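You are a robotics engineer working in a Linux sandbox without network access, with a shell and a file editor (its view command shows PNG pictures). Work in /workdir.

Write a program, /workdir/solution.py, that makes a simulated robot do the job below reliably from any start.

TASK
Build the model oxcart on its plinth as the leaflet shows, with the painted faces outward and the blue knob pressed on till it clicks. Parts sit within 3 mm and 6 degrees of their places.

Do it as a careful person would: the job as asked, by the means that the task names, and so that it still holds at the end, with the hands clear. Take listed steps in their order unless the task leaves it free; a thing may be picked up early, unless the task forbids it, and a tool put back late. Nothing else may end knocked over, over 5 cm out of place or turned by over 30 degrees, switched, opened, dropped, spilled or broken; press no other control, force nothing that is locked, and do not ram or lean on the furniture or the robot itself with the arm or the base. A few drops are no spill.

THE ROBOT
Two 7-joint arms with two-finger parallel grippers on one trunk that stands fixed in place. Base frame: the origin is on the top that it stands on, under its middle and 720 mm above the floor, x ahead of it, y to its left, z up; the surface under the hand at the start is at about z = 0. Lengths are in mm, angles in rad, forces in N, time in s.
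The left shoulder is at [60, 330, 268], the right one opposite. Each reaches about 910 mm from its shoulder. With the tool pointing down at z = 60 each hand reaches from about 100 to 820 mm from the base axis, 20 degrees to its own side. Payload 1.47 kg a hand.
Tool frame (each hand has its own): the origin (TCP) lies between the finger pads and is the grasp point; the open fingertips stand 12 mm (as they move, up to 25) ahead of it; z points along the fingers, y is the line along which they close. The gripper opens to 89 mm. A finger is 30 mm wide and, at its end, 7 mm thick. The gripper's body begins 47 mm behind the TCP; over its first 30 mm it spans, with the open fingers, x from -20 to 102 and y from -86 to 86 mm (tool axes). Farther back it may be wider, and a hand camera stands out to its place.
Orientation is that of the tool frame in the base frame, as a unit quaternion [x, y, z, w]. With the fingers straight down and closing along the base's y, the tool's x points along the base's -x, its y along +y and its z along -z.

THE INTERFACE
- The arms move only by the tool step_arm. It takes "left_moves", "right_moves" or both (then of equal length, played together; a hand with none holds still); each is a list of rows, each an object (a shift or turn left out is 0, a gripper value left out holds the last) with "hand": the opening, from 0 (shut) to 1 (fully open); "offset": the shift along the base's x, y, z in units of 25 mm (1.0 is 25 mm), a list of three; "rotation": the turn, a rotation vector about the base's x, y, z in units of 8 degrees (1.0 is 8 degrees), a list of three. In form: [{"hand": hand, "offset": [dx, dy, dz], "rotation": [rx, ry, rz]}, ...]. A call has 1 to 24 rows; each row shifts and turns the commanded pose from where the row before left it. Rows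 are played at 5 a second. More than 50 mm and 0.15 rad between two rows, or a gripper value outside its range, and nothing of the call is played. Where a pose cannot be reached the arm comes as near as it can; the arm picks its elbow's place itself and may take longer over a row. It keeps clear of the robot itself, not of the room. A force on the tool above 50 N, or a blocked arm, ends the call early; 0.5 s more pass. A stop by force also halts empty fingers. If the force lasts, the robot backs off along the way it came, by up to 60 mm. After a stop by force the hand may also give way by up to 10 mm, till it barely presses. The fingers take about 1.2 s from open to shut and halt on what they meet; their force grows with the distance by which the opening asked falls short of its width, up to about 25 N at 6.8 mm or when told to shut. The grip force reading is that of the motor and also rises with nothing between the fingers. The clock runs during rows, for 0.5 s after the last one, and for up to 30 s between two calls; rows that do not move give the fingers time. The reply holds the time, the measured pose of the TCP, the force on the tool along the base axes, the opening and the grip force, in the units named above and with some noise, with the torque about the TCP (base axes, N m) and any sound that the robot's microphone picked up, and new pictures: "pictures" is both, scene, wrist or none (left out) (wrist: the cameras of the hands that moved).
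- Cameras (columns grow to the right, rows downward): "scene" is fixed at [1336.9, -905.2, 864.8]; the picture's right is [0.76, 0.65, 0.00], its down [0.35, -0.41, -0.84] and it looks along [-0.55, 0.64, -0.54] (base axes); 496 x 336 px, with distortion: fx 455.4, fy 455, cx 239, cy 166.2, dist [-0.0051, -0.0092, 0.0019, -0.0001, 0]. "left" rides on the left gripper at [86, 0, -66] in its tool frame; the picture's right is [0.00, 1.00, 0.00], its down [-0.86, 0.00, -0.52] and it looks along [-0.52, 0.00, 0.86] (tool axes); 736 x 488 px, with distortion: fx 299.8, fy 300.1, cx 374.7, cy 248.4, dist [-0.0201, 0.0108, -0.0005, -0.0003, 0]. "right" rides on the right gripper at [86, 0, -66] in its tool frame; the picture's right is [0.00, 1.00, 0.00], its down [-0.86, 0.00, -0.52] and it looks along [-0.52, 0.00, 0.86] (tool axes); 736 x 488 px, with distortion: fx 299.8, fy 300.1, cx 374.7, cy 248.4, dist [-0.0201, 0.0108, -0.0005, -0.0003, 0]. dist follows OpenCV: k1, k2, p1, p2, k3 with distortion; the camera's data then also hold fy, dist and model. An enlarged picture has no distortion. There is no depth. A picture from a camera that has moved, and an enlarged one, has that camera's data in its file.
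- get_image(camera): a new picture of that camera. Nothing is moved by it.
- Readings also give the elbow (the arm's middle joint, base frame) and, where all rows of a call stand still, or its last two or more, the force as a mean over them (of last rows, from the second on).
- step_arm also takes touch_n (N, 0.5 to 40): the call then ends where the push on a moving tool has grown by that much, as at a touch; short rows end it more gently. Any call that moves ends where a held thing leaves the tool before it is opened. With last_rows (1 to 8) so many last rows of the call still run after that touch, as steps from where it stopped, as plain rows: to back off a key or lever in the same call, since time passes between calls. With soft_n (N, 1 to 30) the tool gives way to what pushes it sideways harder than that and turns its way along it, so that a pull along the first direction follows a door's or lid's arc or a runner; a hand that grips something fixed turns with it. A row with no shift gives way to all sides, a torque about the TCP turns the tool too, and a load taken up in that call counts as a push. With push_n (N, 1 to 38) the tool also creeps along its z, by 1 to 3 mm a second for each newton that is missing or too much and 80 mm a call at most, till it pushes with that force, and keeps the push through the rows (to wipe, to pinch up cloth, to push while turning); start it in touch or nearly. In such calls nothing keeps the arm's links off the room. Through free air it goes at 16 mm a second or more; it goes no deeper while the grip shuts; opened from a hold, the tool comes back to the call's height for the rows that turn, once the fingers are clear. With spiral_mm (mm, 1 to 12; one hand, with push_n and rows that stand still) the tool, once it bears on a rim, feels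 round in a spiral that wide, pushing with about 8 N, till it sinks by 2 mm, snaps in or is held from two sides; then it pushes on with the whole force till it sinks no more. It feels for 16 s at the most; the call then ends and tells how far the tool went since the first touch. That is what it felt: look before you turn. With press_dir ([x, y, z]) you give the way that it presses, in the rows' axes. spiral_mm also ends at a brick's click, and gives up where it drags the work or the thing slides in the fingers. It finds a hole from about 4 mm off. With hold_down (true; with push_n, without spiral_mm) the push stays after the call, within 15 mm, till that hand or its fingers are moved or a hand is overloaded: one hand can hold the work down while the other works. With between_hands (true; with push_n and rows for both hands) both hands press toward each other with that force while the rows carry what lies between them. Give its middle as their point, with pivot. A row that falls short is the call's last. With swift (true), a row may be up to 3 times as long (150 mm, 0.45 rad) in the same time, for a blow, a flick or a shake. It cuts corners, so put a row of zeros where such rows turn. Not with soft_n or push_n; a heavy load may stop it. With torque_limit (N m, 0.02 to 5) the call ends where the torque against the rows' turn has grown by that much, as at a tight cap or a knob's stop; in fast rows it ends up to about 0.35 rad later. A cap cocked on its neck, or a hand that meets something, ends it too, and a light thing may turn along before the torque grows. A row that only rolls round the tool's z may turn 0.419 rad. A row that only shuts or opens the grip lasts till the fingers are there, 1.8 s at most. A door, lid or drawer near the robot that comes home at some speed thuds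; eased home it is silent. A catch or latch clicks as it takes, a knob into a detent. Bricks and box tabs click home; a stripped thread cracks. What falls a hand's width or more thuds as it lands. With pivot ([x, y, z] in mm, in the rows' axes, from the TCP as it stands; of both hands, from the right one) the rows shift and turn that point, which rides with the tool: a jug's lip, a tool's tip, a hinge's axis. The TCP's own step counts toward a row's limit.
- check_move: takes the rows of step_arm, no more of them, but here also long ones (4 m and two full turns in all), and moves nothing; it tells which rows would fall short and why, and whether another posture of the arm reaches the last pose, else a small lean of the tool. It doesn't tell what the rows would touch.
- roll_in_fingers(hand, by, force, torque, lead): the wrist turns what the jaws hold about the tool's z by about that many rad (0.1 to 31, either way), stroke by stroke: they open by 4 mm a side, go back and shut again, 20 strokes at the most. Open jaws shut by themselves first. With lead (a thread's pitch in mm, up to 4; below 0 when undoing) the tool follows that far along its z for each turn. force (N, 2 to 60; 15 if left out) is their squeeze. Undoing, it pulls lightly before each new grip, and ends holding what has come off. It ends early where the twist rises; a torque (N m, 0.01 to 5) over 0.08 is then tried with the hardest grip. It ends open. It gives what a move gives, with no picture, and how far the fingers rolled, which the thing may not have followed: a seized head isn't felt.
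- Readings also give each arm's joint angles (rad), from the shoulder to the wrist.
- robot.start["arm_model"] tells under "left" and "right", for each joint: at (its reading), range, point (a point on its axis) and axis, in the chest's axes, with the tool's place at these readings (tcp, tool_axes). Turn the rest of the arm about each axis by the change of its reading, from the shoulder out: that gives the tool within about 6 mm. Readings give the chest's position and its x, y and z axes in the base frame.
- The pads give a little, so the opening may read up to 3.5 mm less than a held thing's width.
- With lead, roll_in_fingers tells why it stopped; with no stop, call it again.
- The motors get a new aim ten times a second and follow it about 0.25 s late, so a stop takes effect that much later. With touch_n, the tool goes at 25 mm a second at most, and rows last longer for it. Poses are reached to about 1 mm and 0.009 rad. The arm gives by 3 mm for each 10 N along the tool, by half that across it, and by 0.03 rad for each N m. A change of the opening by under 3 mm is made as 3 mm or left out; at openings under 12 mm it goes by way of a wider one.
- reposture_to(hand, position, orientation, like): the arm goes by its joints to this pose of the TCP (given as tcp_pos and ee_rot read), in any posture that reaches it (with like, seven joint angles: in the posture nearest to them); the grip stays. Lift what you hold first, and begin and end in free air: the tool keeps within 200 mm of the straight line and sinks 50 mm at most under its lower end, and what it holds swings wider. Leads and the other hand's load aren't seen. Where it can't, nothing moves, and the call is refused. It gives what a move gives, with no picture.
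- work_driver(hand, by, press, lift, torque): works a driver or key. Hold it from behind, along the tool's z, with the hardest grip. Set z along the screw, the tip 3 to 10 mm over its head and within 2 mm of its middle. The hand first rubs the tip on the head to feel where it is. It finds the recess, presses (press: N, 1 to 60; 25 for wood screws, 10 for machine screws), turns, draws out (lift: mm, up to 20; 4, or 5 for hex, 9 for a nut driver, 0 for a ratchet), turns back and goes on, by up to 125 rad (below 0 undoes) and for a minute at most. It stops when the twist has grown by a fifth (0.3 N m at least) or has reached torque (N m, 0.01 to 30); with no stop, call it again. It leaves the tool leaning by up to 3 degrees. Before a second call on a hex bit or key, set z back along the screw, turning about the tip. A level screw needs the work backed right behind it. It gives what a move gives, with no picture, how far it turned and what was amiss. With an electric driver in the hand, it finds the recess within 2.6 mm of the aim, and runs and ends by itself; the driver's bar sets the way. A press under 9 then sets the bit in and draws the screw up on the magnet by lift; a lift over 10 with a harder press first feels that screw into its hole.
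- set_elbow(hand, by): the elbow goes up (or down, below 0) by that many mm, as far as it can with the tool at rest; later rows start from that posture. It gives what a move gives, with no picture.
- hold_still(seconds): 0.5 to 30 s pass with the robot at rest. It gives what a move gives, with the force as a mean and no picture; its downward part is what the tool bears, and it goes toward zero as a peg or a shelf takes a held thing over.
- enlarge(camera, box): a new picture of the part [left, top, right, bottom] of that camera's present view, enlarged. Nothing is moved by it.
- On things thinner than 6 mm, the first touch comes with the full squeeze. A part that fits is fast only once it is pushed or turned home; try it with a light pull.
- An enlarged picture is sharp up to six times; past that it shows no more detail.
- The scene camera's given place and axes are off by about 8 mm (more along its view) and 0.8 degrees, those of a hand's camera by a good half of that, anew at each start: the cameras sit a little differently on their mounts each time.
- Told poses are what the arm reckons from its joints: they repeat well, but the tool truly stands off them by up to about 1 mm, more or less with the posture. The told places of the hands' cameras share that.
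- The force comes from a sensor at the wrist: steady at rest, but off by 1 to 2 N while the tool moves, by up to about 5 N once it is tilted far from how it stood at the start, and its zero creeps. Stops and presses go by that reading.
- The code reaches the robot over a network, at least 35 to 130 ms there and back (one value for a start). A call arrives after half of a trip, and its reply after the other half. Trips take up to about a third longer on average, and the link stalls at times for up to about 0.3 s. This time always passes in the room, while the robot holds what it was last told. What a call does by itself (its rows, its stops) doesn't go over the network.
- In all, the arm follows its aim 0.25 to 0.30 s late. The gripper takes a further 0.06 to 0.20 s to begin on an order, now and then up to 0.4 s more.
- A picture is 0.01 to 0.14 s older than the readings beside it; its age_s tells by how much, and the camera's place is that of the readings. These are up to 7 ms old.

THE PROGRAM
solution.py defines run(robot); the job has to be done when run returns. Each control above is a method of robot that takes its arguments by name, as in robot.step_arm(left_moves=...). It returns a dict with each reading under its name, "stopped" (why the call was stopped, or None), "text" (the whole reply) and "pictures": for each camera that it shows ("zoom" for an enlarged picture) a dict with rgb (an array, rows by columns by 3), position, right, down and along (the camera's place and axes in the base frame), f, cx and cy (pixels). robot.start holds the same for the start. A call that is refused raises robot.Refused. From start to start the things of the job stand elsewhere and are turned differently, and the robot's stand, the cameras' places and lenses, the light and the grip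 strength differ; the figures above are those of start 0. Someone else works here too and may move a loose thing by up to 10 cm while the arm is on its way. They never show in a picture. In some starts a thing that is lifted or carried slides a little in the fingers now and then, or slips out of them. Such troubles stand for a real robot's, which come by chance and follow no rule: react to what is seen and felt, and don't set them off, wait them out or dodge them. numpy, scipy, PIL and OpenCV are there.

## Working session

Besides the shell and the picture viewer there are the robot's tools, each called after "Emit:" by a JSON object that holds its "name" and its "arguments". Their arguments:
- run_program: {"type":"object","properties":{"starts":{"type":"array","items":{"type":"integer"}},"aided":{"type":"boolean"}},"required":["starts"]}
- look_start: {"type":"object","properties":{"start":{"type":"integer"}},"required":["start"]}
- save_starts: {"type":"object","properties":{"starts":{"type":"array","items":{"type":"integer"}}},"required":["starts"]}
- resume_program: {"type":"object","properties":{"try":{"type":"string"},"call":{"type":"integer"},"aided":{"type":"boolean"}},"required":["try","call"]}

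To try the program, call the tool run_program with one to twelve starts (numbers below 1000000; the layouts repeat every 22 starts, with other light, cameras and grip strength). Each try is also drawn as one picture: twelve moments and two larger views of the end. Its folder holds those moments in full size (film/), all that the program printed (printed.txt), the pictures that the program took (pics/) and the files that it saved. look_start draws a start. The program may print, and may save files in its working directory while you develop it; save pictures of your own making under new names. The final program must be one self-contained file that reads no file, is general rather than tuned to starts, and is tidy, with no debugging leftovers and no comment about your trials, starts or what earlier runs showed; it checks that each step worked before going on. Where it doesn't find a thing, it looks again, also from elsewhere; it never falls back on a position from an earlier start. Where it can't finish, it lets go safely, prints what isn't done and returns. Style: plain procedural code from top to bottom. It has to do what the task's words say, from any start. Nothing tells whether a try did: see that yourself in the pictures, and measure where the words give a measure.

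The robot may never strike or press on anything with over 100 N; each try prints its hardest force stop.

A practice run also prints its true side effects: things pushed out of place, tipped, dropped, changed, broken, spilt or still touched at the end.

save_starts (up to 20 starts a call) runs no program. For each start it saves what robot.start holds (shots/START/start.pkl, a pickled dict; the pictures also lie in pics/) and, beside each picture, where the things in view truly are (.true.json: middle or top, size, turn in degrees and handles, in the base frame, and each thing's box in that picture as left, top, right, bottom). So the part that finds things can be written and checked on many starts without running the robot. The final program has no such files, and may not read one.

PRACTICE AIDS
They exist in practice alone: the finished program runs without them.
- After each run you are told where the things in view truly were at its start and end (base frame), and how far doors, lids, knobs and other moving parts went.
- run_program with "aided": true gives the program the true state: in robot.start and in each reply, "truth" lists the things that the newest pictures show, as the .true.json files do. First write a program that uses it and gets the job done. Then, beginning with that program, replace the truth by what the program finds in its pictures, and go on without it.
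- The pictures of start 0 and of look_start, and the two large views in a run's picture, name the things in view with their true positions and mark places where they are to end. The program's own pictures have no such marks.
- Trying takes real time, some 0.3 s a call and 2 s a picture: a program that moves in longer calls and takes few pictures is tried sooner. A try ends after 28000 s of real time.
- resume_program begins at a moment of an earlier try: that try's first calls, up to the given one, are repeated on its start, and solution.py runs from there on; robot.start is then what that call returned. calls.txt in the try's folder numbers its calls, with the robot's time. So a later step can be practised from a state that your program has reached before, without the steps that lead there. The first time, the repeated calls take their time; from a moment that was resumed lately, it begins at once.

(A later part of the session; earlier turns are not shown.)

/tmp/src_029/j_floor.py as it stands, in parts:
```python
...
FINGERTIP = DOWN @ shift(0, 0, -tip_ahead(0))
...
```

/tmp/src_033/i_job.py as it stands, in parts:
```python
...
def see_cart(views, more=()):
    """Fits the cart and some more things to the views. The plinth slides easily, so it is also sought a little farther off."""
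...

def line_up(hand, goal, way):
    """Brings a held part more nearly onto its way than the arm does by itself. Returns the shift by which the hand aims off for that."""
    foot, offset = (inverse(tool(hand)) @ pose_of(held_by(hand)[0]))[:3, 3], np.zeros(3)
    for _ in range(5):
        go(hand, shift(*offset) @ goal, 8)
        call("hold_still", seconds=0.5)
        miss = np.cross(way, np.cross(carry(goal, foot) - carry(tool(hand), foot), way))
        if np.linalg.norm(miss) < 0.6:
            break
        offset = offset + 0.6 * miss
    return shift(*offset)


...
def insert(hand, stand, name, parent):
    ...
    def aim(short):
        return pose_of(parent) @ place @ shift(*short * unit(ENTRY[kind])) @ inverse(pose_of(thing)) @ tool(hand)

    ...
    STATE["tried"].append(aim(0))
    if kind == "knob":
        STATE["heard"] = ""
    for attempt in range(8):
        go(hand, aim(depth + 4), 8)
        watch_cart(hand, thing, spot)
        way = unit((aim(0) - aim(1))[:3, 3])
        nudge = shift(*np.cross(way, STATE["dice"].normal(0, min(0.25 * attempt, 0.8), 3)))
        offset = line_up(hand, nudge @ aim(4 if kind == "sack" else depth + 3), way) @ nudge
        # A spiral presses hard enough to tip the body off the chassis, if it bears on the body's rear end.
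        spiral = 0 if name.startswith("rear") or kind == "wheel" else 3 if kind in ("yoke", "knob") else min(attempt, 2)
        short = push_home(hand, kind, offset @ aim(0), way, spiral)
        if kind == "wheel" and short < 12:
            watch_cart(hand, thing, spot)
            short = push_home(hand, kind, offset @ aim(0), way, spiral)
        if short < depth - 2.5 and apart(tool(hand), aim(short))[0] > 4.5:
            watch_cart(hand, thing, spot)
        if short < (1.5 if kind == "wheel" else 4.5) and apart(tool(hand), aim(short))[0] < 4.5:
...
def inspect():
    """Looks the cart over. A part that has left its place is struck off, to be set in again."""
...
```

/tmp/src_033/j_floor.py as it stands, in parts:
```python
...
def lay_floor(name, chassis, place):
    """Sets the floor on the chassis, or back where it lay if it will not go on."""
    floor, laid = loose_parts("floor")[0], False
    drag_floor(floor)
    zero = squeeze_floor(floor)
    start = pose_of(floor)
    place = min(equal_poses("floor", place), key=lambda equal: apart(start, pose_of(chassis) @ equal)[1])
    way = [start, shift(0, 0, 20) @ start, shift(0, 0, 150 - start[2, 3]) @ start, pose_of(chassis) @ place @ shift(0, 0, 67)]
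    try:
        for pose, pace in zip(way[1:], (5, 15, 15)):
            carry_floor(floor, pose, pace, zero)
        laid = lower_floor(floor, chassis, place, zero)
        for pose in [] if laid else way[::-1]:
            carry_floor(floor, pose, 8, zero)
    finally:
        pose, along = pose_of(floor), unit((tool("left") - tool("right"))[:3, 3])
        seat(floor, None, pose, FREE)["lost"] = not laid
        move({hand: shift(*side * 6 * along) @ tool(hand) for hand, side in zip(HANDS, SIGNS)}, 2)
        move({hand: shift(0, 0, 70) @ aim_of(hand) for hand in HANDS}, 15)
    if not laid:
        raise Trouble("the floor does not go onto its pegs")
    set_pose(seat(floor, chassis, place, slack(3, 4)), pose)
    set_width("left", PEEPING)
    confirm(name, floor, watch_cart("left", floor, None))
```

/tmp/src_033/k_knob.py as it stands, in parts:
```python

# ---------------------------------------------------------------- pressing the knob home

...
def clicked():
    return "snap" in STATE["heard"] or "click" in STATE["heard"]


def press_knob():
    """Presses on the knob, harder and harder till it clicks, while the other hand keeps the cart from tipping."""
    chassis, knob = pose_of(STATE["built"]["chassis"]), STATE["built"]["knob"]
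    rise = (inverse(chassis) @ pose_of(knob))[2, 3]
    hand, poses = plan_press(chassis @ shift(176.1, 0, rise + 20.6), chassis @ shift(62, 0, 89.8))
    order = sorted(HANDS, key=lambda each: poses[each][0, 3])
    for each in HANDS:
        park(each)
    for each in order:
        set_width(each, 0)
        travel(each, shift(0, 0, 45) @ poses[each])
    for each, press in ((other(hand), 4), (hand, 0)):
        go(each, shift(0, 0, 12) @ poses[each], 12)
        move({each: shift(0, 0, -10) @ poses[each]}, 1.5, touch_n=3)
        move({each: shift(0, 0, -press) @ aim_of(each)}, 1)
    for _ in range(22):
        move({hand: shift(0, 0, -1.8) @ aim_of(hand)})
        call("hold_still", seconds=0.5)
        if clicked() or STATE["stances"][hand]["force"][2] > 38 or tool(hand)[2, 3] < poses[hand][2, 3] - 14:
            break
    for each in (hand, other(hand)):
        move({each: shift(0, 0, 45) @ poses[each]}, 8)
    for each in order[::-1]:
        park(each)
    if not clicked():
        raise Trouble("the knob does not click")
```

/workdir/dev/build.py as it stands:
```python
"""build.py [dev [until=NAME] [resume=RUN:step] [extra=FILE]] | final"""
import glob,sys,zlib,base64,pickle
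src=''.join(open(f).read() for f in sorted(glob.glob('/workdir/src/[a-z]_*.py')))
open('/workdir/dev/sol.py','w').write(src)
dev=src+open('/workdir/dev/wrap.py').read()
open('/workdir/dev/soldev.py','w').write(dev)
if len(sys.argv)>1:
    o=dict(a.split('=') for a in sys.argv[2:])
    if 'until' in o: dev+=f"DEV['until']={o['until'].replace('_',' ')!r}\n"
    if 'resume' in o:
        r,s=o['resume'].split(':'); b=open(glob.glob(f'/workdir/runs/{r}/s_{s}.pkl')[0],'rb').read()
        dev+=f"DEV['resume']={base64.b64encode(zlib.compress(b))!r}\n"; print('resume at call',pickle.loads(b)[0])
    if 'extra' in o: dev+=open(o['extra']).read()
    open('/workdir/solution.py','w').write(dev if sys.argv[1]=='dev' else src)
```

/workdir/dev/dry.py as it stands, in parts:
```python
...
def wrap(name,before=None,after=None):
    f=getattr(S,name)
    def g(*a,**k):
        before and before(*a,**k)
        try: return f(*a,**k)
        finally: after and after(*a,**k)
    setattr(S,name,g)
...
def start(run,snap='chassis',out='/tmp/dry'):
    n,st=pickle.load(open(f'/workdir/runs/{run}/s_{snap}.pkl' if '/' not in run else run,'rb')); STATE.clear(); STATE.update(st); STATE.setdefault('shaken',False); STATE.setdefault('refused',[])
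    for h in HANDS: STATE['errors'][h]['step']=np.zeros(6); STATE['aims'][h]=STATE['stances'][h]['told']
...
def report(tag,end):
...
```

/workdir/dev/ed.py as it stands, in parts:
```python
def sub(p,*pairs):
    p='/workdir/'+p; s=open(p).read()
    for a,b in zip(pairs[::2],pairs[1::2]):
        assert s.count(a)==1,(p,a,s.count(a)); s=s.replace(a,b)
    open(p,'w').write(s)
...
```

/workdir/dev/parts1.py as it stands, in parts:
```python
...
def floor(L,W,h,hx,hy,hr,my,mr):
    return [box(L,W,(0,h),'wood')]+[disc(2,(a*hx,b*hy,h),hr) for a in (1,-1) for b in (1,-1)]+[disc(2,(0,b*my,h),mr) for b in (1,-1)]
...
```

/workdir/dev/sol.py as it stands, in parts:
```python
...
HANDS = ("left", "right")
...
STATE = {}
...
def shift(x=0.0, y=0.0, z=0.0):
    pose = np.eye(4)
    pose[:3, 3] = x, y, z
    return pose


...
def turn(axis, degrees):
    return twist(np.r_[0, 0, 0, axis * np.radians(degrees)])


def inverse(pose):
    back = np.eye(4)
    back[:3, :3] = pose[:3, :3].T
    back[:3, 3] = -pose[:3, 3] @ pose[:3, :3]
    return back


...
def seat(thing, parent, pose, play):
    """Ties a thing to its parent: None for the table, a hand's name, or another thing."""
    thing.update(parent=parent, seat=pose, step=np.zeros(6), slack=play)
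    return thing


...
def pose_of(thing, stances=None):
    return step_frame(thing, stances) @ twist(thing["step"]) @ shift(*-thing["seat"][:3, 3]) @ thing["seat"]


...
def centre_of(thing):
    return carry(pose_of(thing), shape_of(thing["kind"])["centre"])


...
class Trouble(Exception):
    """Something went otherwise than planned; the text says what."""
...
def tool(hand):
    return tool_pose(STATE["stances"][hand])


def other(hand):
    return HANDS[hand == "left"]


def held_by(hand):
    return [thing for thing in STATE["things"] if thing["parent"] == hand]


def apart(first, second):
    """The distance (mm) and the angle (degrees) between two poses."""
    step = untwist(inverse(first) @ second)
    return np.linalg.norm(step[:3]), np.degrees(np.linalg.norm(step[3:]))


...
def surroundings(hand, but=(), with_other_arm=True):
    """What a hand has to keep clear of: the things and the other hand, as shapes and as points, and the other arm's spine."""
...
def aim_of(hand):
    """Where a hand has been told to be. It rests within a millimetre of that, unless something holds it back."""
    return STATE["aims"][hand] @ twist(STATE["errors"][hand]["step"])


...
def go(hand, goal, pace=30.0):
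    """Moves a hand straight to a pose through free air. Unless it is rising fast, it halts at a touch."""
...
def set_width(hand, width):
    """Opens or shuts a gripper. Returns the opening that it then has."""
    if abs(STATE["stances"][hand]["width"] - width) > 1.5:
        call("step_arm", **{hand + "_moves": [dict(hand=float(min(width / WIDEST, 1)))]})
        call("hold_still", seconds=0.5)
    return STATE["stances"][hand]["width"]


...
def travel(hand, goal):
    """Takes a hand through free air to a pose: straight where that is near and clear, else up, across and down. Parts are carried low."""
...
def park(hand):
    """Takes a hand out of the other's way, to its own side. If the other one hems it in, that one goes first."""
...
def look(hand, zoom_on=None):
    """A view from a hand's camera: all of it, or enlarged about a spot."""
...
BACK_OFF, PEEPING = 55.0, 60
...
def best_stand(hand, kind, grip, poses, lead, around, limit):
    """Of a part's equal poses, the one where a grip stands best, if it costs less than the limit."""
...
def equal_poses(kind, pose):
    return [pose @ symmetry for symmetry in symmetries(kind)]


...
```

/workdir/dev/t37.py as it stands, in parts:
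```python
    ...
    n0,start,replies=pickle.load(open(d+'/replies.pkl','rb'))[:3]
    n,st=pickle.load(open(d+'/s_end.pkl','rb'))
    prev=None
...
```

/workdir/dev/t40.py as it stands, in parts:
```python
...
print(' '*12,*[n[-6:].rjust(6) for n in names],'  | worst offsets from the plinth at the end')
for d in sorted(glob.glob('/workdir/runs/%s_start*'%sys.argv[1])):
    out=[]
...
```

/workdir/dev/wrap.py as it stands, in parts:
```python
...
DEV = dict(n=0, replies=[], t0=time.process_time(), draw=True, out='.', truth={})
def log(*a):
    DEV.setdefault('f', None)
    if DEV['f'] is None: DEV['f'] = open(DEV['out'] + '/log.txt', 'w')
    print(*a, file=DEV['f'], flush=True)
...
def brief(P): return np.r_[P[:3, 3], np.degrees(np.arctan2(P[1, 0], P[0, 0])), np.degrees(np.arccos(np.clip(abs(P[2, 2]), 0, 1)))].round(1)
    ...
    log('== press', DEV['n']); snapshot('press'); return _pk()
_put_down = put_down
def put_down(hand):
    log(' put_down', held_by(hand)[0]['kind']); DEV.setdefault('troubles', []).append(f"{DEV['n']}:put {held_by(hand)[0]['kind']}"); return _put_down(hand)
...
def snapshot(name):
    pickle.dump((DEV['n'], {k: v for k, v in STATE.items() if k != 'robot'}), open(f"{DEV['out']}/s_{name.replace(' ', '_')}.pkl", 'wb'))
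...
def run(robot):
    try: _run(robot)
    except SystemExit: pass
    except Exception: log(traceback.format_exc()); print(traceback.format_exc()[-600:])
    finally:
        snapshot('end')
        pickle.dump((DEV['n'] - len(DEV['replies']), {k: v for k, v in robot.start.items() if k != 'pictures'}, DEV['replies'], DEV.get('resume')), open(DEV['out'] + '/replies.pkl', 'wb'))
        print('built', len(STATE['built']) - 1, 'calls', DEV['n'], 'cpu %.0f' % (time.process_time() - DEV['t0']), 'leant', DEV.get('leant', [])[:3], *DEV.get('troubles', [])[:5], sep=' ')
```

```bash
cd /workdir; cat src/h_plan.py
```

```text
# ---------------------------------------------------------------- choosing grips

# How far a hand stands back from a part to look at it, and how wide it opens for that.
BACK_OFF, PEEPING = 55.0, 60
FINGERTIP = DOWN @ shift(0, 0, -tip_ahead(0))
# For each part its holds: the point between the pads, the line of closing, the width there, and how poor a hold it is.
HOLDS = dict(
    chassis=[((42, 0, 3), Y, 16, 0), ((60, 0, 3), Y, 16, 1), ((85, 0, 3), Y, 16, 3)] + [((0, s * 42, 0), X, 22, 4) for s in SIGNS],
    wheel=[((0, 0, 31), Y, 11.4, 0), ((0, 0, 45), Y, 11.4, 2), ((0, 10, 0), X, 28, 3), ((0, -10, 0), X, 28, 3)],
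    pin=[((0, 0, 31), Y, 12.8, 0), ((0, 0, 2), Y, 4.7, 2), ((0, 0, 20.2), Z, 40.5, 4)],
    side=[((x, 0, z), Y, 7.6, abs(x) / 60 + (z > 40)) for x in (0, 30, -30) for z in (30, 44)]
    + [((x, 0, 25.6), Z, 51.3, 3) for x in (0, 30, -30)],
    gate=[((0, 0, 36), Y, 6.4, 0), ((0, 0, 49), Y, 6.4, 1), ((0, 1.2, 28.4), X, 77.4, 3)]
    + [((x, 1.2, 28.4), Z, 56.8, 3) for x in (0, 20, -20)],
    sack=[((0, 0, 70), Y, 29, 0), ((0, 0, 38), Y, 48, 2), ((0, 0, 22), Y, 48, 2.5)],
    bar=[((0, y, z), axis, width, abs(y) / 60) for y in (0, 25, -25) for z, axis, width in ((8.2, X, 16), (5.75, Z, 11.5))],
    yoke=[((0, 0, 16), X, 15.4, 0), ((0, 0, 10.8), Z, 21.6, 4)]
    + [hold for s in SIGNS for hold in (((0, s * 32, 16), X, 15.4, 1.5), ((0, s * 54, 12.5), Z, 25, 2))],
    knob=[((0, 0, 10), Y, 18.2, 0), ((0, 0, 10.3), Z, 20.6, 4)])


@functools.lru_cache(None)
def symmetries(kind):
    """The turns that leave a part as it is."""
    if kind in SPIN_AXIS:
        return [turn(SPIN_AXIS[kind], angle) for angle in range(0, 360, 15)]
    return [np.eye(4)] if kind in ("chassis", "side") else [np.eye(4), HALF_TURN]


@functools.lru_cache(None)
def grips_of(kind):
    """The ways to take a part: each the tool's pose in the part's frame, the width, and a cost."""
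    grips = []
    on_pad = [*itertools.product((13, 9, 5), (0, 7, -7)), (3.5, 0), (3.5, 11), (3.5, -11)]
    for (point, axis, width, cost), sign, pitch, (depth, aside) in itertools.product(HOLDS[kind], SIGNS, range(0, 360, 15), on_pad):
        ahead = -Z if axis[2] == 0 else Y
        frame = shift(*point)
        frame[:3, :3] = np.c_[np.cross(sign * axis, ahead), sign * axis, ahead]
        if pitch == 0 if axis is SPIN_AXIS.get(kind) else sign > 0 or kind not in SPIN_AXIS:
            grips.append(dict(tool=frame @ turn(Y, pitch) @ shift(-aside, 0, depth - tip_ahead(width)), width=width, point=point,
                              cost=cost + ((13 - depth) / 8) ** 2 + abs(aside) / 14))
    return grips


def lean_cost(pose):
    return (np.arccos(np.clip(-pose[2, 2], -1, 1)) / 0.6) ** 2


def stand_at(hand, kind, grip, pose, lead, around):
    """What it costs to stand in a grip on a part at this pose, and to come or go along the lead: (cost, opening)."""
    at = pose @ grip["tool"]
    shut, back = hand_shape(round(grip["width"])), at @ shift(0, 0, -BACK_OFF)
    cloud = np.r_[around["cloud"], carry(pose, shape_of(kind)["cloud"])]
    tight = gap_to(around["cloud"], shut, at, 4)
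    if tight < 0:
        return np.inf, None
    postures = [angles_for(hand, where) for where in (at, back, shift(*lead) @ at)]
    cost = max(strain(hand, angles) for angles in postures)
    if cost == np.inf or arm_gap(hand, postures[0], around) < 15:
        return np.inf, None
    cost += 3 * (hidden(carry(pose, shape_of(kind)["skin"][:12, :3]), carry(back, CAMERA_AT), around["shapes"]).mean() > 0.7)
    cost += 2 * sum(max(apart(at, earlier)) < 16 for earlier in STATE["tried"] if np.abs(earlier - at).max() < 16)
    tight = min(tight, gap_to(cloud, hand_shape(PEEPING), back, 4),
                *(gap_to(around["cloud"], shut, shift(*share * lead) @ at, 4) for share in (0.2, 0.5, 1)))
    options = []
    for spare in (18, 12, 7):
        opening = min(grip["width"] + spare, WIDEST)
        gap = min(gap_to(cloud, hand_shape(round(opening)), between(at, back, share), min(tight, 4)) for share in (0, 0.25, 0.55, 1))
        options.append((cost + (18 - spare) / 20 + (4 - gap) ** 2 / 3 if gap >= 0 else np.inf, opening))
    return min(options)


def best_stand(hand, kind, grip, poses, lead, around, limit):
    """Of a part's equal poses, the one where a grip stands best, if it costs less than the limit."""
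    best = dict(cost=limit, pose=None)
    for pose in sorted(poses, key=lambda pose: lean_cost(pose @ grip["tool"])):
        cost = lean_cost(pose @ grip["tool"]) + max(pose[1, 3] * (-1 if hand == "left" else 1) + 50, 0) / 400
        if cost < best["cost"] - 0.1:
            further, opening = stand_at(hand, kind, grip, pose, lead, around)
            best = dict(cost=cost + further, pose=pose, opening=opening) if cost + further < best["cost"] else best
    return best


def fits(kind, grip):
    """Whether the hand keeps clear of the very part that it takes in this grip."""
    if "fits" not in grip:
        grip["fits"] = depth_inside(hand_shape(round(grip["width"] + 3)), carry(inverse(grip["tool"]), shape_of(kind)["cloud"])).min() > 0.2
    return grip["fits"]


def equal_poses(kind, pose):
    return [pose @ symmetry for symmetry in symmetries(kind)]


def least_lean(poses, grip):
    """The cost of the least lean that a hand has in this grip, on a part at one of these poses."""
    return (np.arccos(np.clip(-(np.array(poses)[:, 2, :3] @ grip["tool"][:3, 2]).min(), -1, 1)) / 0.6) ** 2


def grip_in(hand):
    """The grip in which a hand now holds its part."""
    thing = held_by(hand)[0]
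    return dict(tool=inverse(pose_of(thing)) @ tool(hand), width=thing["width"])


def way_off(thing):
    """The shift that frees a part from where it lies: off the axle for a wheel that sits on it, else straight up."""
    if thing["kind"] == "wheel" and "chassis" in STATE["built"]:
        chassis = pose_of(STATE["built"]["chassis"])
        x, y, z = (inverse(chassis) @ pose_of(thing))[:3, 3]
        if np.hypot(x, z) < 10 and abs(y) < 114:
            return chassis[:3, 1] * (np.copysign(118, y) - y)
    return max(40, ENTRY[thing["kind"]][2] + 5) * Z


def lies_under_cart(thing):
    """Whether a part lies on the ground where lifting it would knock the cart."""
    lifted = [shift(0, 0, rise) @ pose_of(thing) for rise in (15, 30, 45, 60) if centre_of(thing)[2] < 40]
    return any(least_gap(shape_of(thing["kind"]), pose, cloud_of(part)) < -1 for pose in lifted for part in STATE["built"].values())


def sweep_of(stand, grip):
    """The (shape, pose) pairs through which an open hand moves to a stand."""
    return [(hand_shape(round(max(stand["opening"], width))), stand["pose"] @ grip["tool"] @ shift(0, 0, -back))
            for width, back in ((0, 0), (0, 25), (PEEPING, BACK_OFF))]


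def plan_fetch(things, goals=None, lead=None, handover=False, ignored=(), limit=16):
    """The best thing, hand and grip for picking one of the things up, or None.

    With goal poses, the grip has to suit one of these as well, or else to let the other hand take over in one that does.
    """
    options, best, direct, sequels = [], None, goals and not handover, {}
    for thing in itertools.filterfalse(lies_under_cart, things):
        starts = np.array(equal_poses(thing["kind"], pose_of(thing)))
        for grip in grips_of(thing["kind"]):
            leans = least_lean(starts, grip), least_lean(goals, grip) if direct else 0
            if max(leans) < 4.5:
                options.append((grip["cost"] + sum(leans), leans, thing, starts, grip))
    around = {(hand, id(thing)): surroundings(hand, [thing, *ignored], False) for hand in HANDS for thing in things}
    takers = {hand: suited_grips(other(hand), things[0]["kind"], goals, lead, [*things, *ignored]) for hand in HANDS if handover}
    for bound, leans, thing, starts, grip in sorted(options, key=lambda option: option[0]):
        if bound > limit - 0.3:
            break
        for hand in HANDS if fits(thing["kind"], grip) else ():
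            near, key = around[hand, id(thing)], (hand, id(grip))
            if direct and key not in sequels:
                sequels[key] = best_stand(hand, thing["kind"], grip, goals, lead, near, limit - grip["cost"] - leans[0])
            later = sequels[key] if direct else dict(cost=0, pose=np.eye(4))
            if later["pose"] is None:
                continue
            stand = best_stand(hand, thing["kind"], grip, starts, way_off(thing), near, limit - grip["cost"] - later["cost"])
            if stand["pose"] is not None and (not handover or plan_handover(thing, hand, grip, takers[hand])):
                limit = grip["cost"] + stand["cost"] + later["cost"]
                best = dict(thing=thing, hand=hand, opening=stand["opening"], width=grip["width"], cost=limit,
                            tool=inverse(pose_of(thing)) @ stand["pose"] @ grip["tool"],
                            sweep=sweep_of(stand, grip) + (sweep_of(later, grip) if direct else []))
    return best


def both_can_stand(poses, but=()):
    """Whether the arms reach these poses of both tools at ease, clear of each other and of the things."""
    postures = {hand: angles_for(hand, poses[hand]) for hand in HANDS}
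    if sum(strain(hand, postures[hand]) for hand in HANDS) > 1:
        return False
    return all(arm_gap(hand, postures[hand], dict(surroundings(hand, but, False), spine=arm_spine(other(hand), postures[other(hand)]))) > 15
               for hand in HANDS)


def meeting_place(thing, tools):
    """A pose of a part in the air at which both hands can stand in these grips on it, or None."""
    turns, shape = np.tile(np.eye(4), (1500, 1, 1)), shape_of(thing["kind"])
    turns[:, :3, :3] = Rotation.random(len(turns), random_state=0).as_matrix()
    ease = sum((turns @ tools[hand])[:, :3, 2] @ (0.2, -0.7 * side, -0.7) + 0.1 * (turns @ tools[hand])[:, 2, 0]
               for hand, side in zip(HANDS, SIGNS))
    cloud, middle = surroundings("left", [thing], False)["cloud"], pose_of(STATE["built"]["plinth"])[1, 3]
    for index, (aside, height) in itertools.product(np.argsort(-ease)[:25], ((-220, 170), (220, 190), (-170, 240), (170, 240), (0, 300))):
        pose = shift(490, middle + aside, height) @ turns[index] @ shift(*-shape["centre"])
        loads = [(shape, pose)] + [(hand_shape(60), pose @ tools[hand] @ shift(0, 0, -back)) for hand in HANDS for back in (0, 130)]
        if (all(gap_to(cloud, load, at, 35) == 35 for load, at in loads)
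                and all(both_can_stand({hand: pose @ tools[hand] @ shift(0, 0, -back) for hand in HANDS}, [thing]) for back in (0, 130))):
            return pose
    return None


def suited_grips(hand, kind, goals, lead, but):
    """Some good grips at each hold in which a hand can set a part in at one of the goal poses, best first."""
    around, suited = surroundings(hand, but, False), []
    ranked = sorted(grips_of(kind), key=lambda grip: grip["cost"] + least_lean(goals, grip))
    for point in {hold[0] for hold in HOLDS[kind]}:
        grips = (grip for grip in ranked if grip["point"] == point and least_lean(goals, grip) < 4.5 and fits(kind, grip))
        costs = [(grip["cost"] + best_stand(hand, kind, grip, goals, lead, around, 8)["cost"], grip)
                 for grip in itertools.islice(grips, 40)]
        suited += sorted([(cost, grip) for cost, grip in costs if cost < grip["cost"] + 8], key=lambda pair: pair[0])[:12]
    return [grip for _, grip in sorted(suited, key=lambda pair: pair[0])]


def plan_handover(thing, giver, held, grips):
    """How and where the other hand can take over a part in one of these grips from a hand that has it in the held grip; or None."""
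    kind, taker, aloft = thing["kind"], other(giver), shift(0, 0, 1000)
    wider = min(held["width"] + 12, WIDEST)
    in_way = np.concatenate([carry(aloft @ held["tool"] @ shift(0, 0, -back), hand_shape(round(width))["cloud"])
                             for width, back in ((held["width"], 0), (wider, 0), (wider, 25), (wider, BACK_OFF))])
    for grip, symmetry in itertools.product(grips, symmetries(kind)[::3 if kind in SPIN_AXIS else 1]):
        opening, at = min(grip["width"] + 14, WIDEST), symmetry @ grip["tool"]
        if np.linalg.norm(carry(at, 14 * Z) - carry(held["tool"], 14 * Z)) > 22 and all(
                gap_to(in_way, hand_shape(round(width)), aloft @ at @ shift(0, 0, -back), 4) == 4
                for width, back in ((grip["width"], 0), (opening, 0), (opening, 25), (PEEPING, BACK_OFF), (PEEPING, 130))):
            meeting = meeting_place(thing, {giver: held["tool"], taker: at})
            if meeting is not None:
                return dict(thing=thing, hand=taker, opening=opening, width=grip["width"], tool=at, meeting=meeting, cost=grip["cost"])
    return None


def plan_rest(hand):
    """Where a hand can set down what it holds: on level ground, clear of the other things and well away from the cart.

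    A part that cannot be laid down in this grip is stood on the ground as it hangs.
    """
    thing, grip, around = held_by(hand)[0], grip_in(hand), surroundings(hand, (), False)
    kind, (low, high) = thing["kind"], table_area()
    heights = height_map(hand)
    ground = np.zeros(heights.shape, np.uint8)
    ground[tuple(slice(*ends) for ends in cells_of(np.array([low + (120, 15), high - 20])))] = 1
    rooms = {level: cv2.distanceTransform(ground * (np.abs(heights - level) < 2.5), cv2.DIST_L2, 3) * CELL for level in (0, 8)}
    busy = np.concatenate([cloud_of(each) for each in STATE["things"] if each["kind"] in ("plinth", "floor", "leaflet")])[::4, :2]
    spots = np.mgrid[low[0] + 130:high[0]:20, low[1]:high[1]:20].reshape(2, -1).T
    crowding = np.maximum(90 + shape_of(kind)["radius"] - cdist(spots, busy).min(1), 0)
    costs = np.linalg.norm(spots - tool(hand)[:2, 3], axis=1) / 4 + 3 * crowding
    for rests in (rests_of(kind), [on_ground(kind, pose_of(thing))]):
        options, lowest = [], [min(equal_poses(kind, rest), key=lambda pose: lean_cost(pose @ grip["tool"])) for rest in rests]
        for rest, yaw, level in itertools.product(lowest, range(0, 360, 45), rooms):
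            pose = turn(Z, yaw) @ rest
            room = rooms[level][cells_of(spots[:, None] + carry(pose, shape_of(kind)["skin"][:150, :3])[:, :2])].min(1)
            options += [(cost + 60 * lean_cost(pose @ grip["tool"]) - 5 * min(free, 45), shift(*spot, level) @ pose)
                        for spot, cost, free in zip(spots, costs, room) if free > 6 and lean_cost(pose @ grip["tool"]) < 4.5]
        options.sort(key=lambda option: option[0])
        for first in range(0, min(len(options), 400), 20):
            stand = best_stand(hand, kind, grip, [pose for _, pose in options[first:first + 20]], 40 * Z, around, 8)
            if stand["pose"] is not None:
                return stand
    return None


def plan_drag(thing):
    """A hand, its pose with shut fingers on a part's top, and a shift that draws the part into more room; or None."""
    shape, pose, shut, (low, high) = shape_of(thing["kind"]), pose_of(thing), hand_shape(0), table_area()
    skin, around = carry(pose, shape["skin"][:150, :3]), surroundings("left", [thing], False)["cloud"]
    higher = around[(around[:, 2] > skin[:, 2].min() + 2.5) & (np.linalg.norm(around - skin[0], axis=1) < 250)]
    tops, options = skin[shape["skin"][:150, 3:6] @ pose[2, :3] > 0.85], []
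    for heading, length in itertools.product(range(0, 360, 15), (25,) if thing["kind"] in SPIN_AXIS else (40, 90)):
        way = shift(*length * turn(Z, heading)[:3, 0])
        there = carry(way, skin)[:40, :2]
        free = all(least_gap(shape, between(np.eye(4), way, share) @ pose, higher) > 0 for share in np.linspace(0.2, 1, 5))
        if free and (there > low + 25).all() and (there < high - 25).all():
            room = cdist(there, higher[:, :2]).min(1, initial=60).mean()
            for top, aside, ahead, facing in itertools.product(tops[:12], (0, 20, -20, 40, -40), (0, 25, 45), (0, 180)):
                cost = abs(aside) / 8 + ahead / 5 + np.linalg.norm((top - skin.mean(0))[:2]) / 6 - top[2] - room
                leaning = turn(Z, heading) @ turn(X, aside) @ turn(Y, ahead) @ turn(Z, facing) @ FINGERTIP
                options.append((cost + STATE["dice"].normal(0, 2), top, leaning, way))
    for _, top, leaning, way in sorted(options, key=lambda option: option[0])[:2500]:
        corners = carry(leaning, shut["corners"])
        press = shift(*top - corners[corners[:, 2] < corners[:, 2].min() + 1].mean(0)) @ leaning
        stops = [between(np.eye(4), way, share) @ press @ shift(0, 0, -back) for share in (0, 0.5, 1) for back in (0, 20, 45)]
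        for hand in sorted(HANDS, reverse=bool(top[1] < 0)) if all(gap_to(around, shut, at, 1.5) == 1.5 for at in stops) else ():
            postures = [angles_for(hand, at) for at in stops[::2]]
            if max(strain(hand, angles) for angles in postures) < 2 and arm_gap(hand, postures[0], surroundings(hand, [thing], False)) > 15:
                return hand, press, way
    return None
```

```bash
cd /workdir/dev; cat ed.py; cat dry.py; cat fake.py | head -120
```

```text
def sub(p,*pairs):
    p='/workdir/'+p; s=open(p).read()
    for a,b in zip(pairs[::2],pairs[1::2]):
        assert s.count(a)==1,(p,a,s.count(a)); s=s.replace(a,b)
    open(p,'w').write(s)
def redo(p,name,text):
    """replace the top-level function name by text"""
    import re
    p='/workdir/'+p; s=open(p).read()
    m=re.search(r'^def '+name+r'\(.*?(?=^\S|\Z)',s[:],re.S|re.M) if False else None
    a=s.index('\ndef '+name+'(')+1; m=re.search(r'\n\n\n(?=\S)',s[a:]); b=a+m.start()+1 if m else len(s)
    open(p,'w').write(s[:a]+text.strip('\n')+'\n'+s[b:] if text else s[:a]+s[b+2:])
"""dry run of the planning with a kinematic robot and perfect sight.  dry.py RUN [from_step] [drop=kind,n]"""
import sys,os,pickle,glob,time,copy,numpy as np
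import soldev as S
from soldev import *
from scipy.spatial.transform import Rotation as R
S.DEV['draw']=False
NOTES=[]
def note(s):
    if s[:28] not in [n[:28] for n in NOTES[-6:]]: NOTES.append(s)
    log('  NOTE',s)
class Fake:
    class Refused(Exception): pass
    def __init__(s):
        s.r=dict(text='',stopped=None)
        for h in HANDS:
            st=STATE['stances'][h]; s.r.update({h+'_width':st['width'],h+'_ft_force':[0,0,0]}); s.put(h,st['told'],st['angles'])
    def pose(s,h):
        T=shift(*s.r[h+'_tcp_pos']); T[:3,:3]=R.from_quat(s.r[h+'_ee_rot']).as_matrix(); return T
    def put(s,h,T,q):
        s.r[h+'_tcp_pos']=list(T[:3,3]); s.r[h+'_ee_rot']=list(R.from_matrix(T[:3,:3]).as_quat()); s.r[h+'_joint angles']=list(q)
    def check(s,h,T,around,part):
        loads=loads_of(h)[:None if part else 1]
        g=min(gap_to(around['cloud'],sh,T@pl,1) for sh,pl in loads)
        if g<-1.5 and not DEV.get('loose'): note(f"HIT {DEV.get('step')} {h} call {DEV['n']} gap {g:.1f} at {brief(T)}")
    def step_arm(s,**k):
        r=dict(s.r)
        for h in HANDS:
            rows=k.get(h+'_moves',[]); around=rows and surroundings(h)
            for i,row in enumerate(rows):
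                T=s.pose(h); T[:3,3]+=25*np.array(row.get('offset',[0,0,0])); T[:3,:3]=R.from_rotvec(np.radians(8)*np.array(row.get('rotation',[0,0,0]))).as_matrix()@T[:3,:3]
                q=np.array(s.r[h+'_joint angles']); a=angles_for(h,T,q)
                if a is None: note(f"NOIK {DEV.get('step')} {h} call {DEV['n']} {brief(T)}"); a=q
                s.put(h,T,a); DEV['room']=min(DEV['room'],(round(shoulder_room(h,a)),h[0],DEV.get('step'),DEV['n']),key=lambda x:x[0])
                if 'hand' in row: s.r[h+'_width']=row['hand']*88.8 or DEV.get('w',0)
                elif i%3==0 or i==len(rows)-1: s.check(h,T,around,np.linalg.norm(row['offset'])*25>8.5)
                if k.get('touch_n')==3 and held_by(h) and DEV.get('putting'):
                    t=held_by(h)[0]; c=carry(T@inverse(STATE['stances'][h]['told'])@pose_of(t),shape_of(t['kind'])['corners'])
                    if c[:,2].min()<ground_level(c.mean(0))+0.8: return dict(s.r,stopped="row's line")
        return dict(s.r)
    def reposture_to(s,hand,position,orientation,like):
        T=shift(*position); T[:3,:3]=R.from_quat(orientation).as_matrix(); s.put(hand,T,like); return dict(s.r)
    def hold_still(s,seconds): return dict(s.r,heard='snap' if len(steps_left())==0 else None)
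def s_look(hand,spot=None):
    return dict(hand=hand,stances=dict(STATE['stances']),on_tool=shift(*CAMERA_AT),n=DEV['n'])
S.look=s_look; S.refit=lambda *a:None; S.make_sure_of=lambda *a:1.; S.adjust=lambda *a:None; S.likeness=lambda *a:1.; S.agreement=lambda *a:(1.,1.,100); S.floor_forces=lambda z:(13,0)
S.find_again=lambda t:t.update(lost=False); S.snapshot=lambda n:None
def wrap(name,before=None,after=None):
    f=getattr(S,name)
    def g(*a,**k):
        before and before(*a,**k)
        try: return f(*a,**k)
        finally: after and after(*a,**k)
    setattr(S,name,g)
def counted(plan):
    DEV['w']=plan['width']-0.7; DEV.setdefault('takes',[]).append(f"{plan['thing']['kind'][:4]}{'>' if 'meeting' in plan else ':'}{plan['hand'][0]}{plan['cost']:.0f}")
wrap('take',counted,lambda p:DEV.update(w=0))
wrap('let_go',lambda h,*a:DEV.update(last_t=held_by(h)[0]),lambda *a:DEV['last_t'].update(step=np.zeros(6)))
wrap('put_down',lambda h:DEV.update(putting=True),lambda h:DEV.update(putting=False))
for n in ('press_knob','lay_floor'): wrap(n,lambda *a:DEV.update(loose=True),lambda *a:DEV.update(loose=False))
wrap('follow',lambda *a:DEV.update(follows=DEV['follows']+1))
def start(run,snap='chassis',out='/tmp/dry'):
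    n,st=pickle.load(open(f'/workdir/runs/{run}/s_{snap}.pkl' if '/' not in run else run,'rb')); STATE.clear(); STATE.update(st); STATE.setdefault('shaken',False); STATE.setdefault('refused',[])
    for h in HANDS: STATE['errors'][h]['step']=np.zeros(6); STATE['aims'][h]=STATE['stances'][h]['told']
    STATE['robot']=Fake(); os.makedirs(out,exist_ok=True); DEV.update(out=out,f=None,n=0,troubles=[],takes=[],t0=time.process_time(),step=None,replies=[],room=(99,),follows=0); NOTES.clear()
def save(f): pickle.dump((DEV['n'],{k:v for k,v in STATE.items() if k!='robot'}),open(f,'wb'))
def report(tag,end):
    print(tag,end,'calls',DEV['n'],'cpu %.0f'%(time.process_time()-DEV['t0']),' '.join(DEV['takes']),'room',DEV['room'],'low',DEV['follows'],'|',*DEV['troubles'][:6],'|',*NOTES[:4],flush=True)
if __name__=='__main__':
    for run in sys.argv[1:]:
        out='/tmp/dry/'+run.split('start')[1]; start(run,out=out)
        S.snapshot=lambda n:save(f"{out}/s_{n.replace(' ','_')}.pkl")
        try: S.build_cart(); S.stand_clear(); end='OK'
        except (Trouble,SystemExit) as e: end='FAIL '+DEV['step']
        report(run,end)
"""kinematic stand-in robot for dry runs of the motion code"""
import os; os.system('python /workdir/dev/build.py')
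import soldev as S, pickle, numpy as np
from scipy.spatial.transform import Rotation as R
class Fake:
    class Refused(Exception): pass
    def __init__(s,i):
        s.start=pickle.load(open(f'/workdir/shots/{i}/start.pkl','rb')); s.r={k:v for k,v in s.start.items()}; s.r['text']=''
    def pose(s,h):
        T=S.shift(*s.r[h+'_tcp_pos']); T[:3,:3]=R.from_quat(s.r[h+'_ee_rot']).as_matrix(); return T
    def put(s,h,T,q):
        s.r[h+'_tcp_pos']=list(T[:3,3]); s.r[h+'_ee_rot']=list(R.from_matrix(T[:3,:3]).as_quat())
        a=S.angles_for(h,T,np.array(q)); 
        if a is None: print('NO IK',h,T[:3,3])
        else: s.r[h+'_joint angles']=list(a)
    def step_arm(s,**k):
        for h in S.HANDS:
            for row in k.get(h+'_moves',[]):
                T=s.pose(h); T[:3,3]+=25*np.array(row.get('offset',[0,0,0])); T[:3,:3]=R.from_rotvec(np.radians(8)*np.array(row.get('rotation',[0,0,0]))).as_matrix()@T[:3,:3]
                s.put(h,T,s.r[h+'_joint angles'])
                if 'hand' in row: s.r[h+'_width']=max(row['hand']*88.8,S.DEV.get('w',0) if row['hand']==0 else 0)
        return dict(s.r)
    def reposture_to(s,hand,position,orientation,like):
        T=S.shift(*position); T[:3,:3]=R.from_quat(orientation).as_matrix(); s.put(hand,T,like); return dict(s.r)
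    def hold_still(s,seconds): return dict(s.r)
    def get_image(s,camera): return dict(s.r)
```

```bash
cd /workdir/dev; cat > /tmp/e.py <<'EOF'
from ed import *
sub('src/j_floor.py',
'''    start = pose_of(floor)
    place = min(equal_poses("floor", place), key=lambda equal: apart(start, pose_of(chassis) @ equal)[1])
''',
'''    start = min(equal_poses("floor", pose_of(floor)), key=lambda equal: apart(equal, pose_of(chassis) @ place)[1])
    seat(floor, "left", inverse(tool("left")) @ start, floor["slack"])
''')
s=open('/workdir/src/k_knob.py').read()
s=s.replace("# ---------------------------------------------------------------- pressing the knob home","# ---------------------------------------------------------------- pressing the knob home and setting the cart straight")
s+='''

def knob_over_plinth():
    """Where the knob stands in the plinth's frame."""
    return (inverse(pose_of(STATE["built"]["plinth"])) @ pose_of(STATE["built"]["knob"]))[:3, 3]


def straighten():
    """Shuts a gripper on the knob over the plinth's middle line, which turns the cart within the play of its pegs."""
    plinth, knob = STATE["built"]["plinth"], STATE["built"]["knob"]
    middle, grip = pose_of(plinth) @ shift(*knob_over_plinth() * (1, 0, 1)), dict(tool=shift(0, 0, 7) @ FINGERTIP, width=24)
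    poses = [middle @ turn(Y, lean) @ turn(Z, facing) for lean in (0, 15, -15) for facing in (0, 180)]
    stands = {hand: best_stand(hand, "knob", grip, poses, 20 * Z, surroundings(hand, [knob], False), 30) for hand in HANDS}
    hand = min(HANDS, key=lambda each: stands[each]["cost"])
    if stands[hand]["pose"] is None:
        raise Trouble("no hand can get at the knob")
    place = inverse(pose_of(plinth)) @ stands[hand]["pose"] @ grip["tool"]
    park(other(hand))
    set_width(hand, PEEPING)
    travel(hand, pose_of(plinth) @ place @ shift(0, 0, -BACK_OFF))
    see_cart([look(hand)])
    goal = pose_of(plinth) @ place
    set_width(hand, stands[hand]["opening"])
    go(hand, goal @ shift(0, 0, -20), 12)
    go(hand, line_up(hand, goal, goal[:3, 2]) @ goal, 3)
    for width in (0, stands[hand]["opening"]):
        set_width(hand, width)
    go(hand, aim_of(hand) @ shift(0, 0, -BACK_OFF), 10)


def finish():
    """Clicks the knob on, then looks the cart over and sets it straight."""
    if not clicked():
        press_knob()
    inspect()
    for _ in range(2):
        if abs(knob_over_plinth()[1]) > 1.2:
            straighten()
            inspect()
    if abs(knob_over_plinth()[1]) > 3:
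        raise Trouble("the cart stands askew on its plinth")
'''
open('/workdir/src/k_knob.py','w').write(s)
sub('src/k_knob.py','''    go(hand, line_up(hand, goal, goal[:3, 2]) @ goal, 3)
''','''    line_up(hand, goal, goal[:3, 2], np.zeros(3))
''')
sub('src/z_run.py','''            if not clicked():
                press_knob()
            return inspect()
''','''            return finish()
''')
sub('src/i_job.py','''def line_up(hand, goal, way):
    """Brings a held part more nearly onto its way than the arm does by itself. Returns the shift by which the hand aims off for that."""
    foot, offset = (inverse(tool(hand)) @ pose_of(held_by(hand)[0]))[:3, 3], np.zeros(3)
''','''def line_up(hand, goal, way, foot):
    """Brings a point of the tool frame more nearly onto its way than the arm does by itself. Returns by how much the hand aims off."""
    offset = np.zeros(3)
''',
'''        offset = line_up(hand, nudge @ aim(4 if kind == "sack" else depth + 3), way) @ nudge
''','''        foot = (inverse(tool(hand)) @ pose_of(thing))[:3, 3]
        offset = line_up(hand, nudge @ aim(4 if kind == "sack" else depth + 3), way, foot) @ nudge
''')
sub('dev/wrap.py','''_put_down = put_down
''','''_straighten = straighten
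def straighten():
    log('== straighten', DEV['n'], knob_over_plinth()); snapshot('straighten%d' % DEV['n']); DEV.setdefault('aside', []).append(round(knob_over_plinth()[1], 1)); return _straighten()
_put_down = put_down
''',
'''*DEV.get('troubles', [])[:5], sep=' ')''','''*DEV.get('troubles', [])[:5], 'aside', DEV.get('aside', []), 'knob' in STATE['built'] and round(knob_over_plinth()[1], 1), sep=' ')''')
EOF
PYTHONPATH=. python /tmp/e.py && python build.py && ./py lint.py
cat > t41.py <<'EOF'
"""dry run of straighten from the end states"""
from dry import *
for d in sorted(glob.glob('/workdir/runs/%s_start*'%sys.argv[1])):
    try: start(d+'/s_end.pkl',out='/tmp/dry/x')
    except Exception as e: continue
    if 'knob' not in STATE['built']: continue
    DEV['loose']=False; DEV['w']=18
    a=knob_over_plinth()
    try: S.straighten(); end='OK'
    except Trouble as e: end='FAIL '+str(e)
    h=min(HANDS,key=lambda h:np.linalg.norm(tool(h)[:3,3]-centre_of(STATE['built']['knob'])))
    report(os.path.basename(d)+str(a.round(1))+h+str(brief(tool(h)))+str(round(STATE['stances'][h]['width'])),end)
EOF
./py t41.py '03[23]'
```

```text
[True, True] True
unused ['run'] []
032_start66[125.9   3.   97.2]right[597.6 -21.4 183.2  -1.5   0.3]42 OK calls 13 cpu 2  room (3, 'r', None, 0) low 0 | |
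032_start67[126.2  -1.1  97.8]right[616.2 -71.9 184.5   1.6   0.5]42 OK calls 13 cpu 0  room (3, 'r', None, 0) low 0 | |
032_start68[126.1   0.3  97.6]right[608.  -71.8 184.  179.4   0.1]42 OK calls 13 cpu 0  room (4, 'r', None, 0) low 0 | |
032_start69[126.1  -3.7  97.7]right[379.5 -61.1 184.  179.1   0.2]42 OK calls 13 cpu 0  room (5, 'r', None, 0) low 0 | |
032_start70[126.1  -1.4  97.6]right[616.7 -15.2 184.    0.1   0.1]42 OK calls 13 cpu 0  room (15, 'r', None, 0) low 0 | |
032_start71[126.1  -3.1  97.8]right[ 595.1  -54.3  184.2 -177.7    0.1]42 OK calls 13 cpu 0  room (4, 'r', None, 0) low 0 | |
032_start72[126.    0.5  97.7]right[ 588.1  -63.8  183.7 -177.4    0.2]42 OK calls 13 cpu 0  room (7, 'r', None, 0) low 0 | |
032_start75[126.   -2.7  97.4]right[596.5 -91.2 183.6 179.5   0.2]42 OK calls 13 cpu 0  room (4, 'r', None, 0) low 0 | |
032_start78[126.2   0.3  97.4]right[601.  -26.4 183.3  -0.4   0.2]42 OK calls 13 cpu 0  room (3, 'r', None, 0) low 0 | |
032_start80[126.1   2.2  97.4]right[604.3 -72.4 183.7  -5.1   0.1]42 OK calls 13 cpu 0  room (11, 'r', None, 0) low 0 | |
032_start87[126.3  -0.2  97. ]right[580.7 -79.4 183.8   1.4   0.4]42 OK calls 13 cpu 0  room (6, 'r', None, 0) low 0 | |
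033_start100[126.1   0.4  97.2]right[601.4 -26.9 183.3 179.4   0. ]42 OK calls 13 cpu 0  room (3, 'r', None, 0) low 0 | |
033_start101[125.9  -1.8  97.5]right[ 343.3  -20.   183.8 -179.3    0.3]42 OK calls 13 cpu 0  room (4, 'r', None, 0) low 0 | |
033_start109[126.   -0.8  97.2]right[582.1 -79.2 182.9   1.5   0.6]42 OK calls 13 cpu 0  room (7, 'r', None, 0) low 0 | |
033_start81[125.8  -3.3  97.7]left[609.3   6.4 183.8   1.9   0.2]42 OK calls 13 cpu 0  room (44, 'l', None, 0) low 0 | |
033_start82[126.    0.7  97.9]right[606.8 -74.  184.3 176.    0.1]42 OK calls 13 cpu 0  room (12, 'r', None, 0) low 0 | |
033_start83[126.2   0.1  97. ]right[615.9 -14.9 183.2   0.    0.1]42 OK calls 13 cpu 0  room (4, 'r', None, 0) low 0 | |
033_start84[126.    1.4  97.5]right[618.3 -24.2 183.8   0.3   0.2]42 OK calls 13 cpu 0  room (10, 'r', None, 0) low 0 | |
033_start86[126.    1.1  97.4]right[ 591.2  -77.7  183.9 -178.1    0.1]42 OK calls 13 cpu 0  room (7, 'r', None, 0) low 0 | |
033_start91[126.1   0.9  97.5]right[386.1 -64.4 183.7 180.    0. ]42 OK calls 13 cpu 0  room (5, 'r', None, 0) low 0 | |
033_start95[126.1   0.6  97.4]right[601.5 -25.  183.5 174.1   0. ]42 OK calls 13 cpu 0  room (4, 'r', None, 0) low 0 | |
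033_start97[126.1  -3.2  97.4]right[595.5 -89.7 183.6  -0.7   0. ]42 OK calls 13 cpu 0  room (3, 'r', None, 0) low 0 | |
033_start99[126.1  -1.   97.7]right[601.3 -64.6 183.9  -5.1   0.2]42 OK calls 13 cpu 0  room (5, 'r', None, 0) low 0 | |
```

```bash
cd /workdir/dev; python build.py dev && cp -r ../src /tmp/src_034
```

```text
(no output)
```

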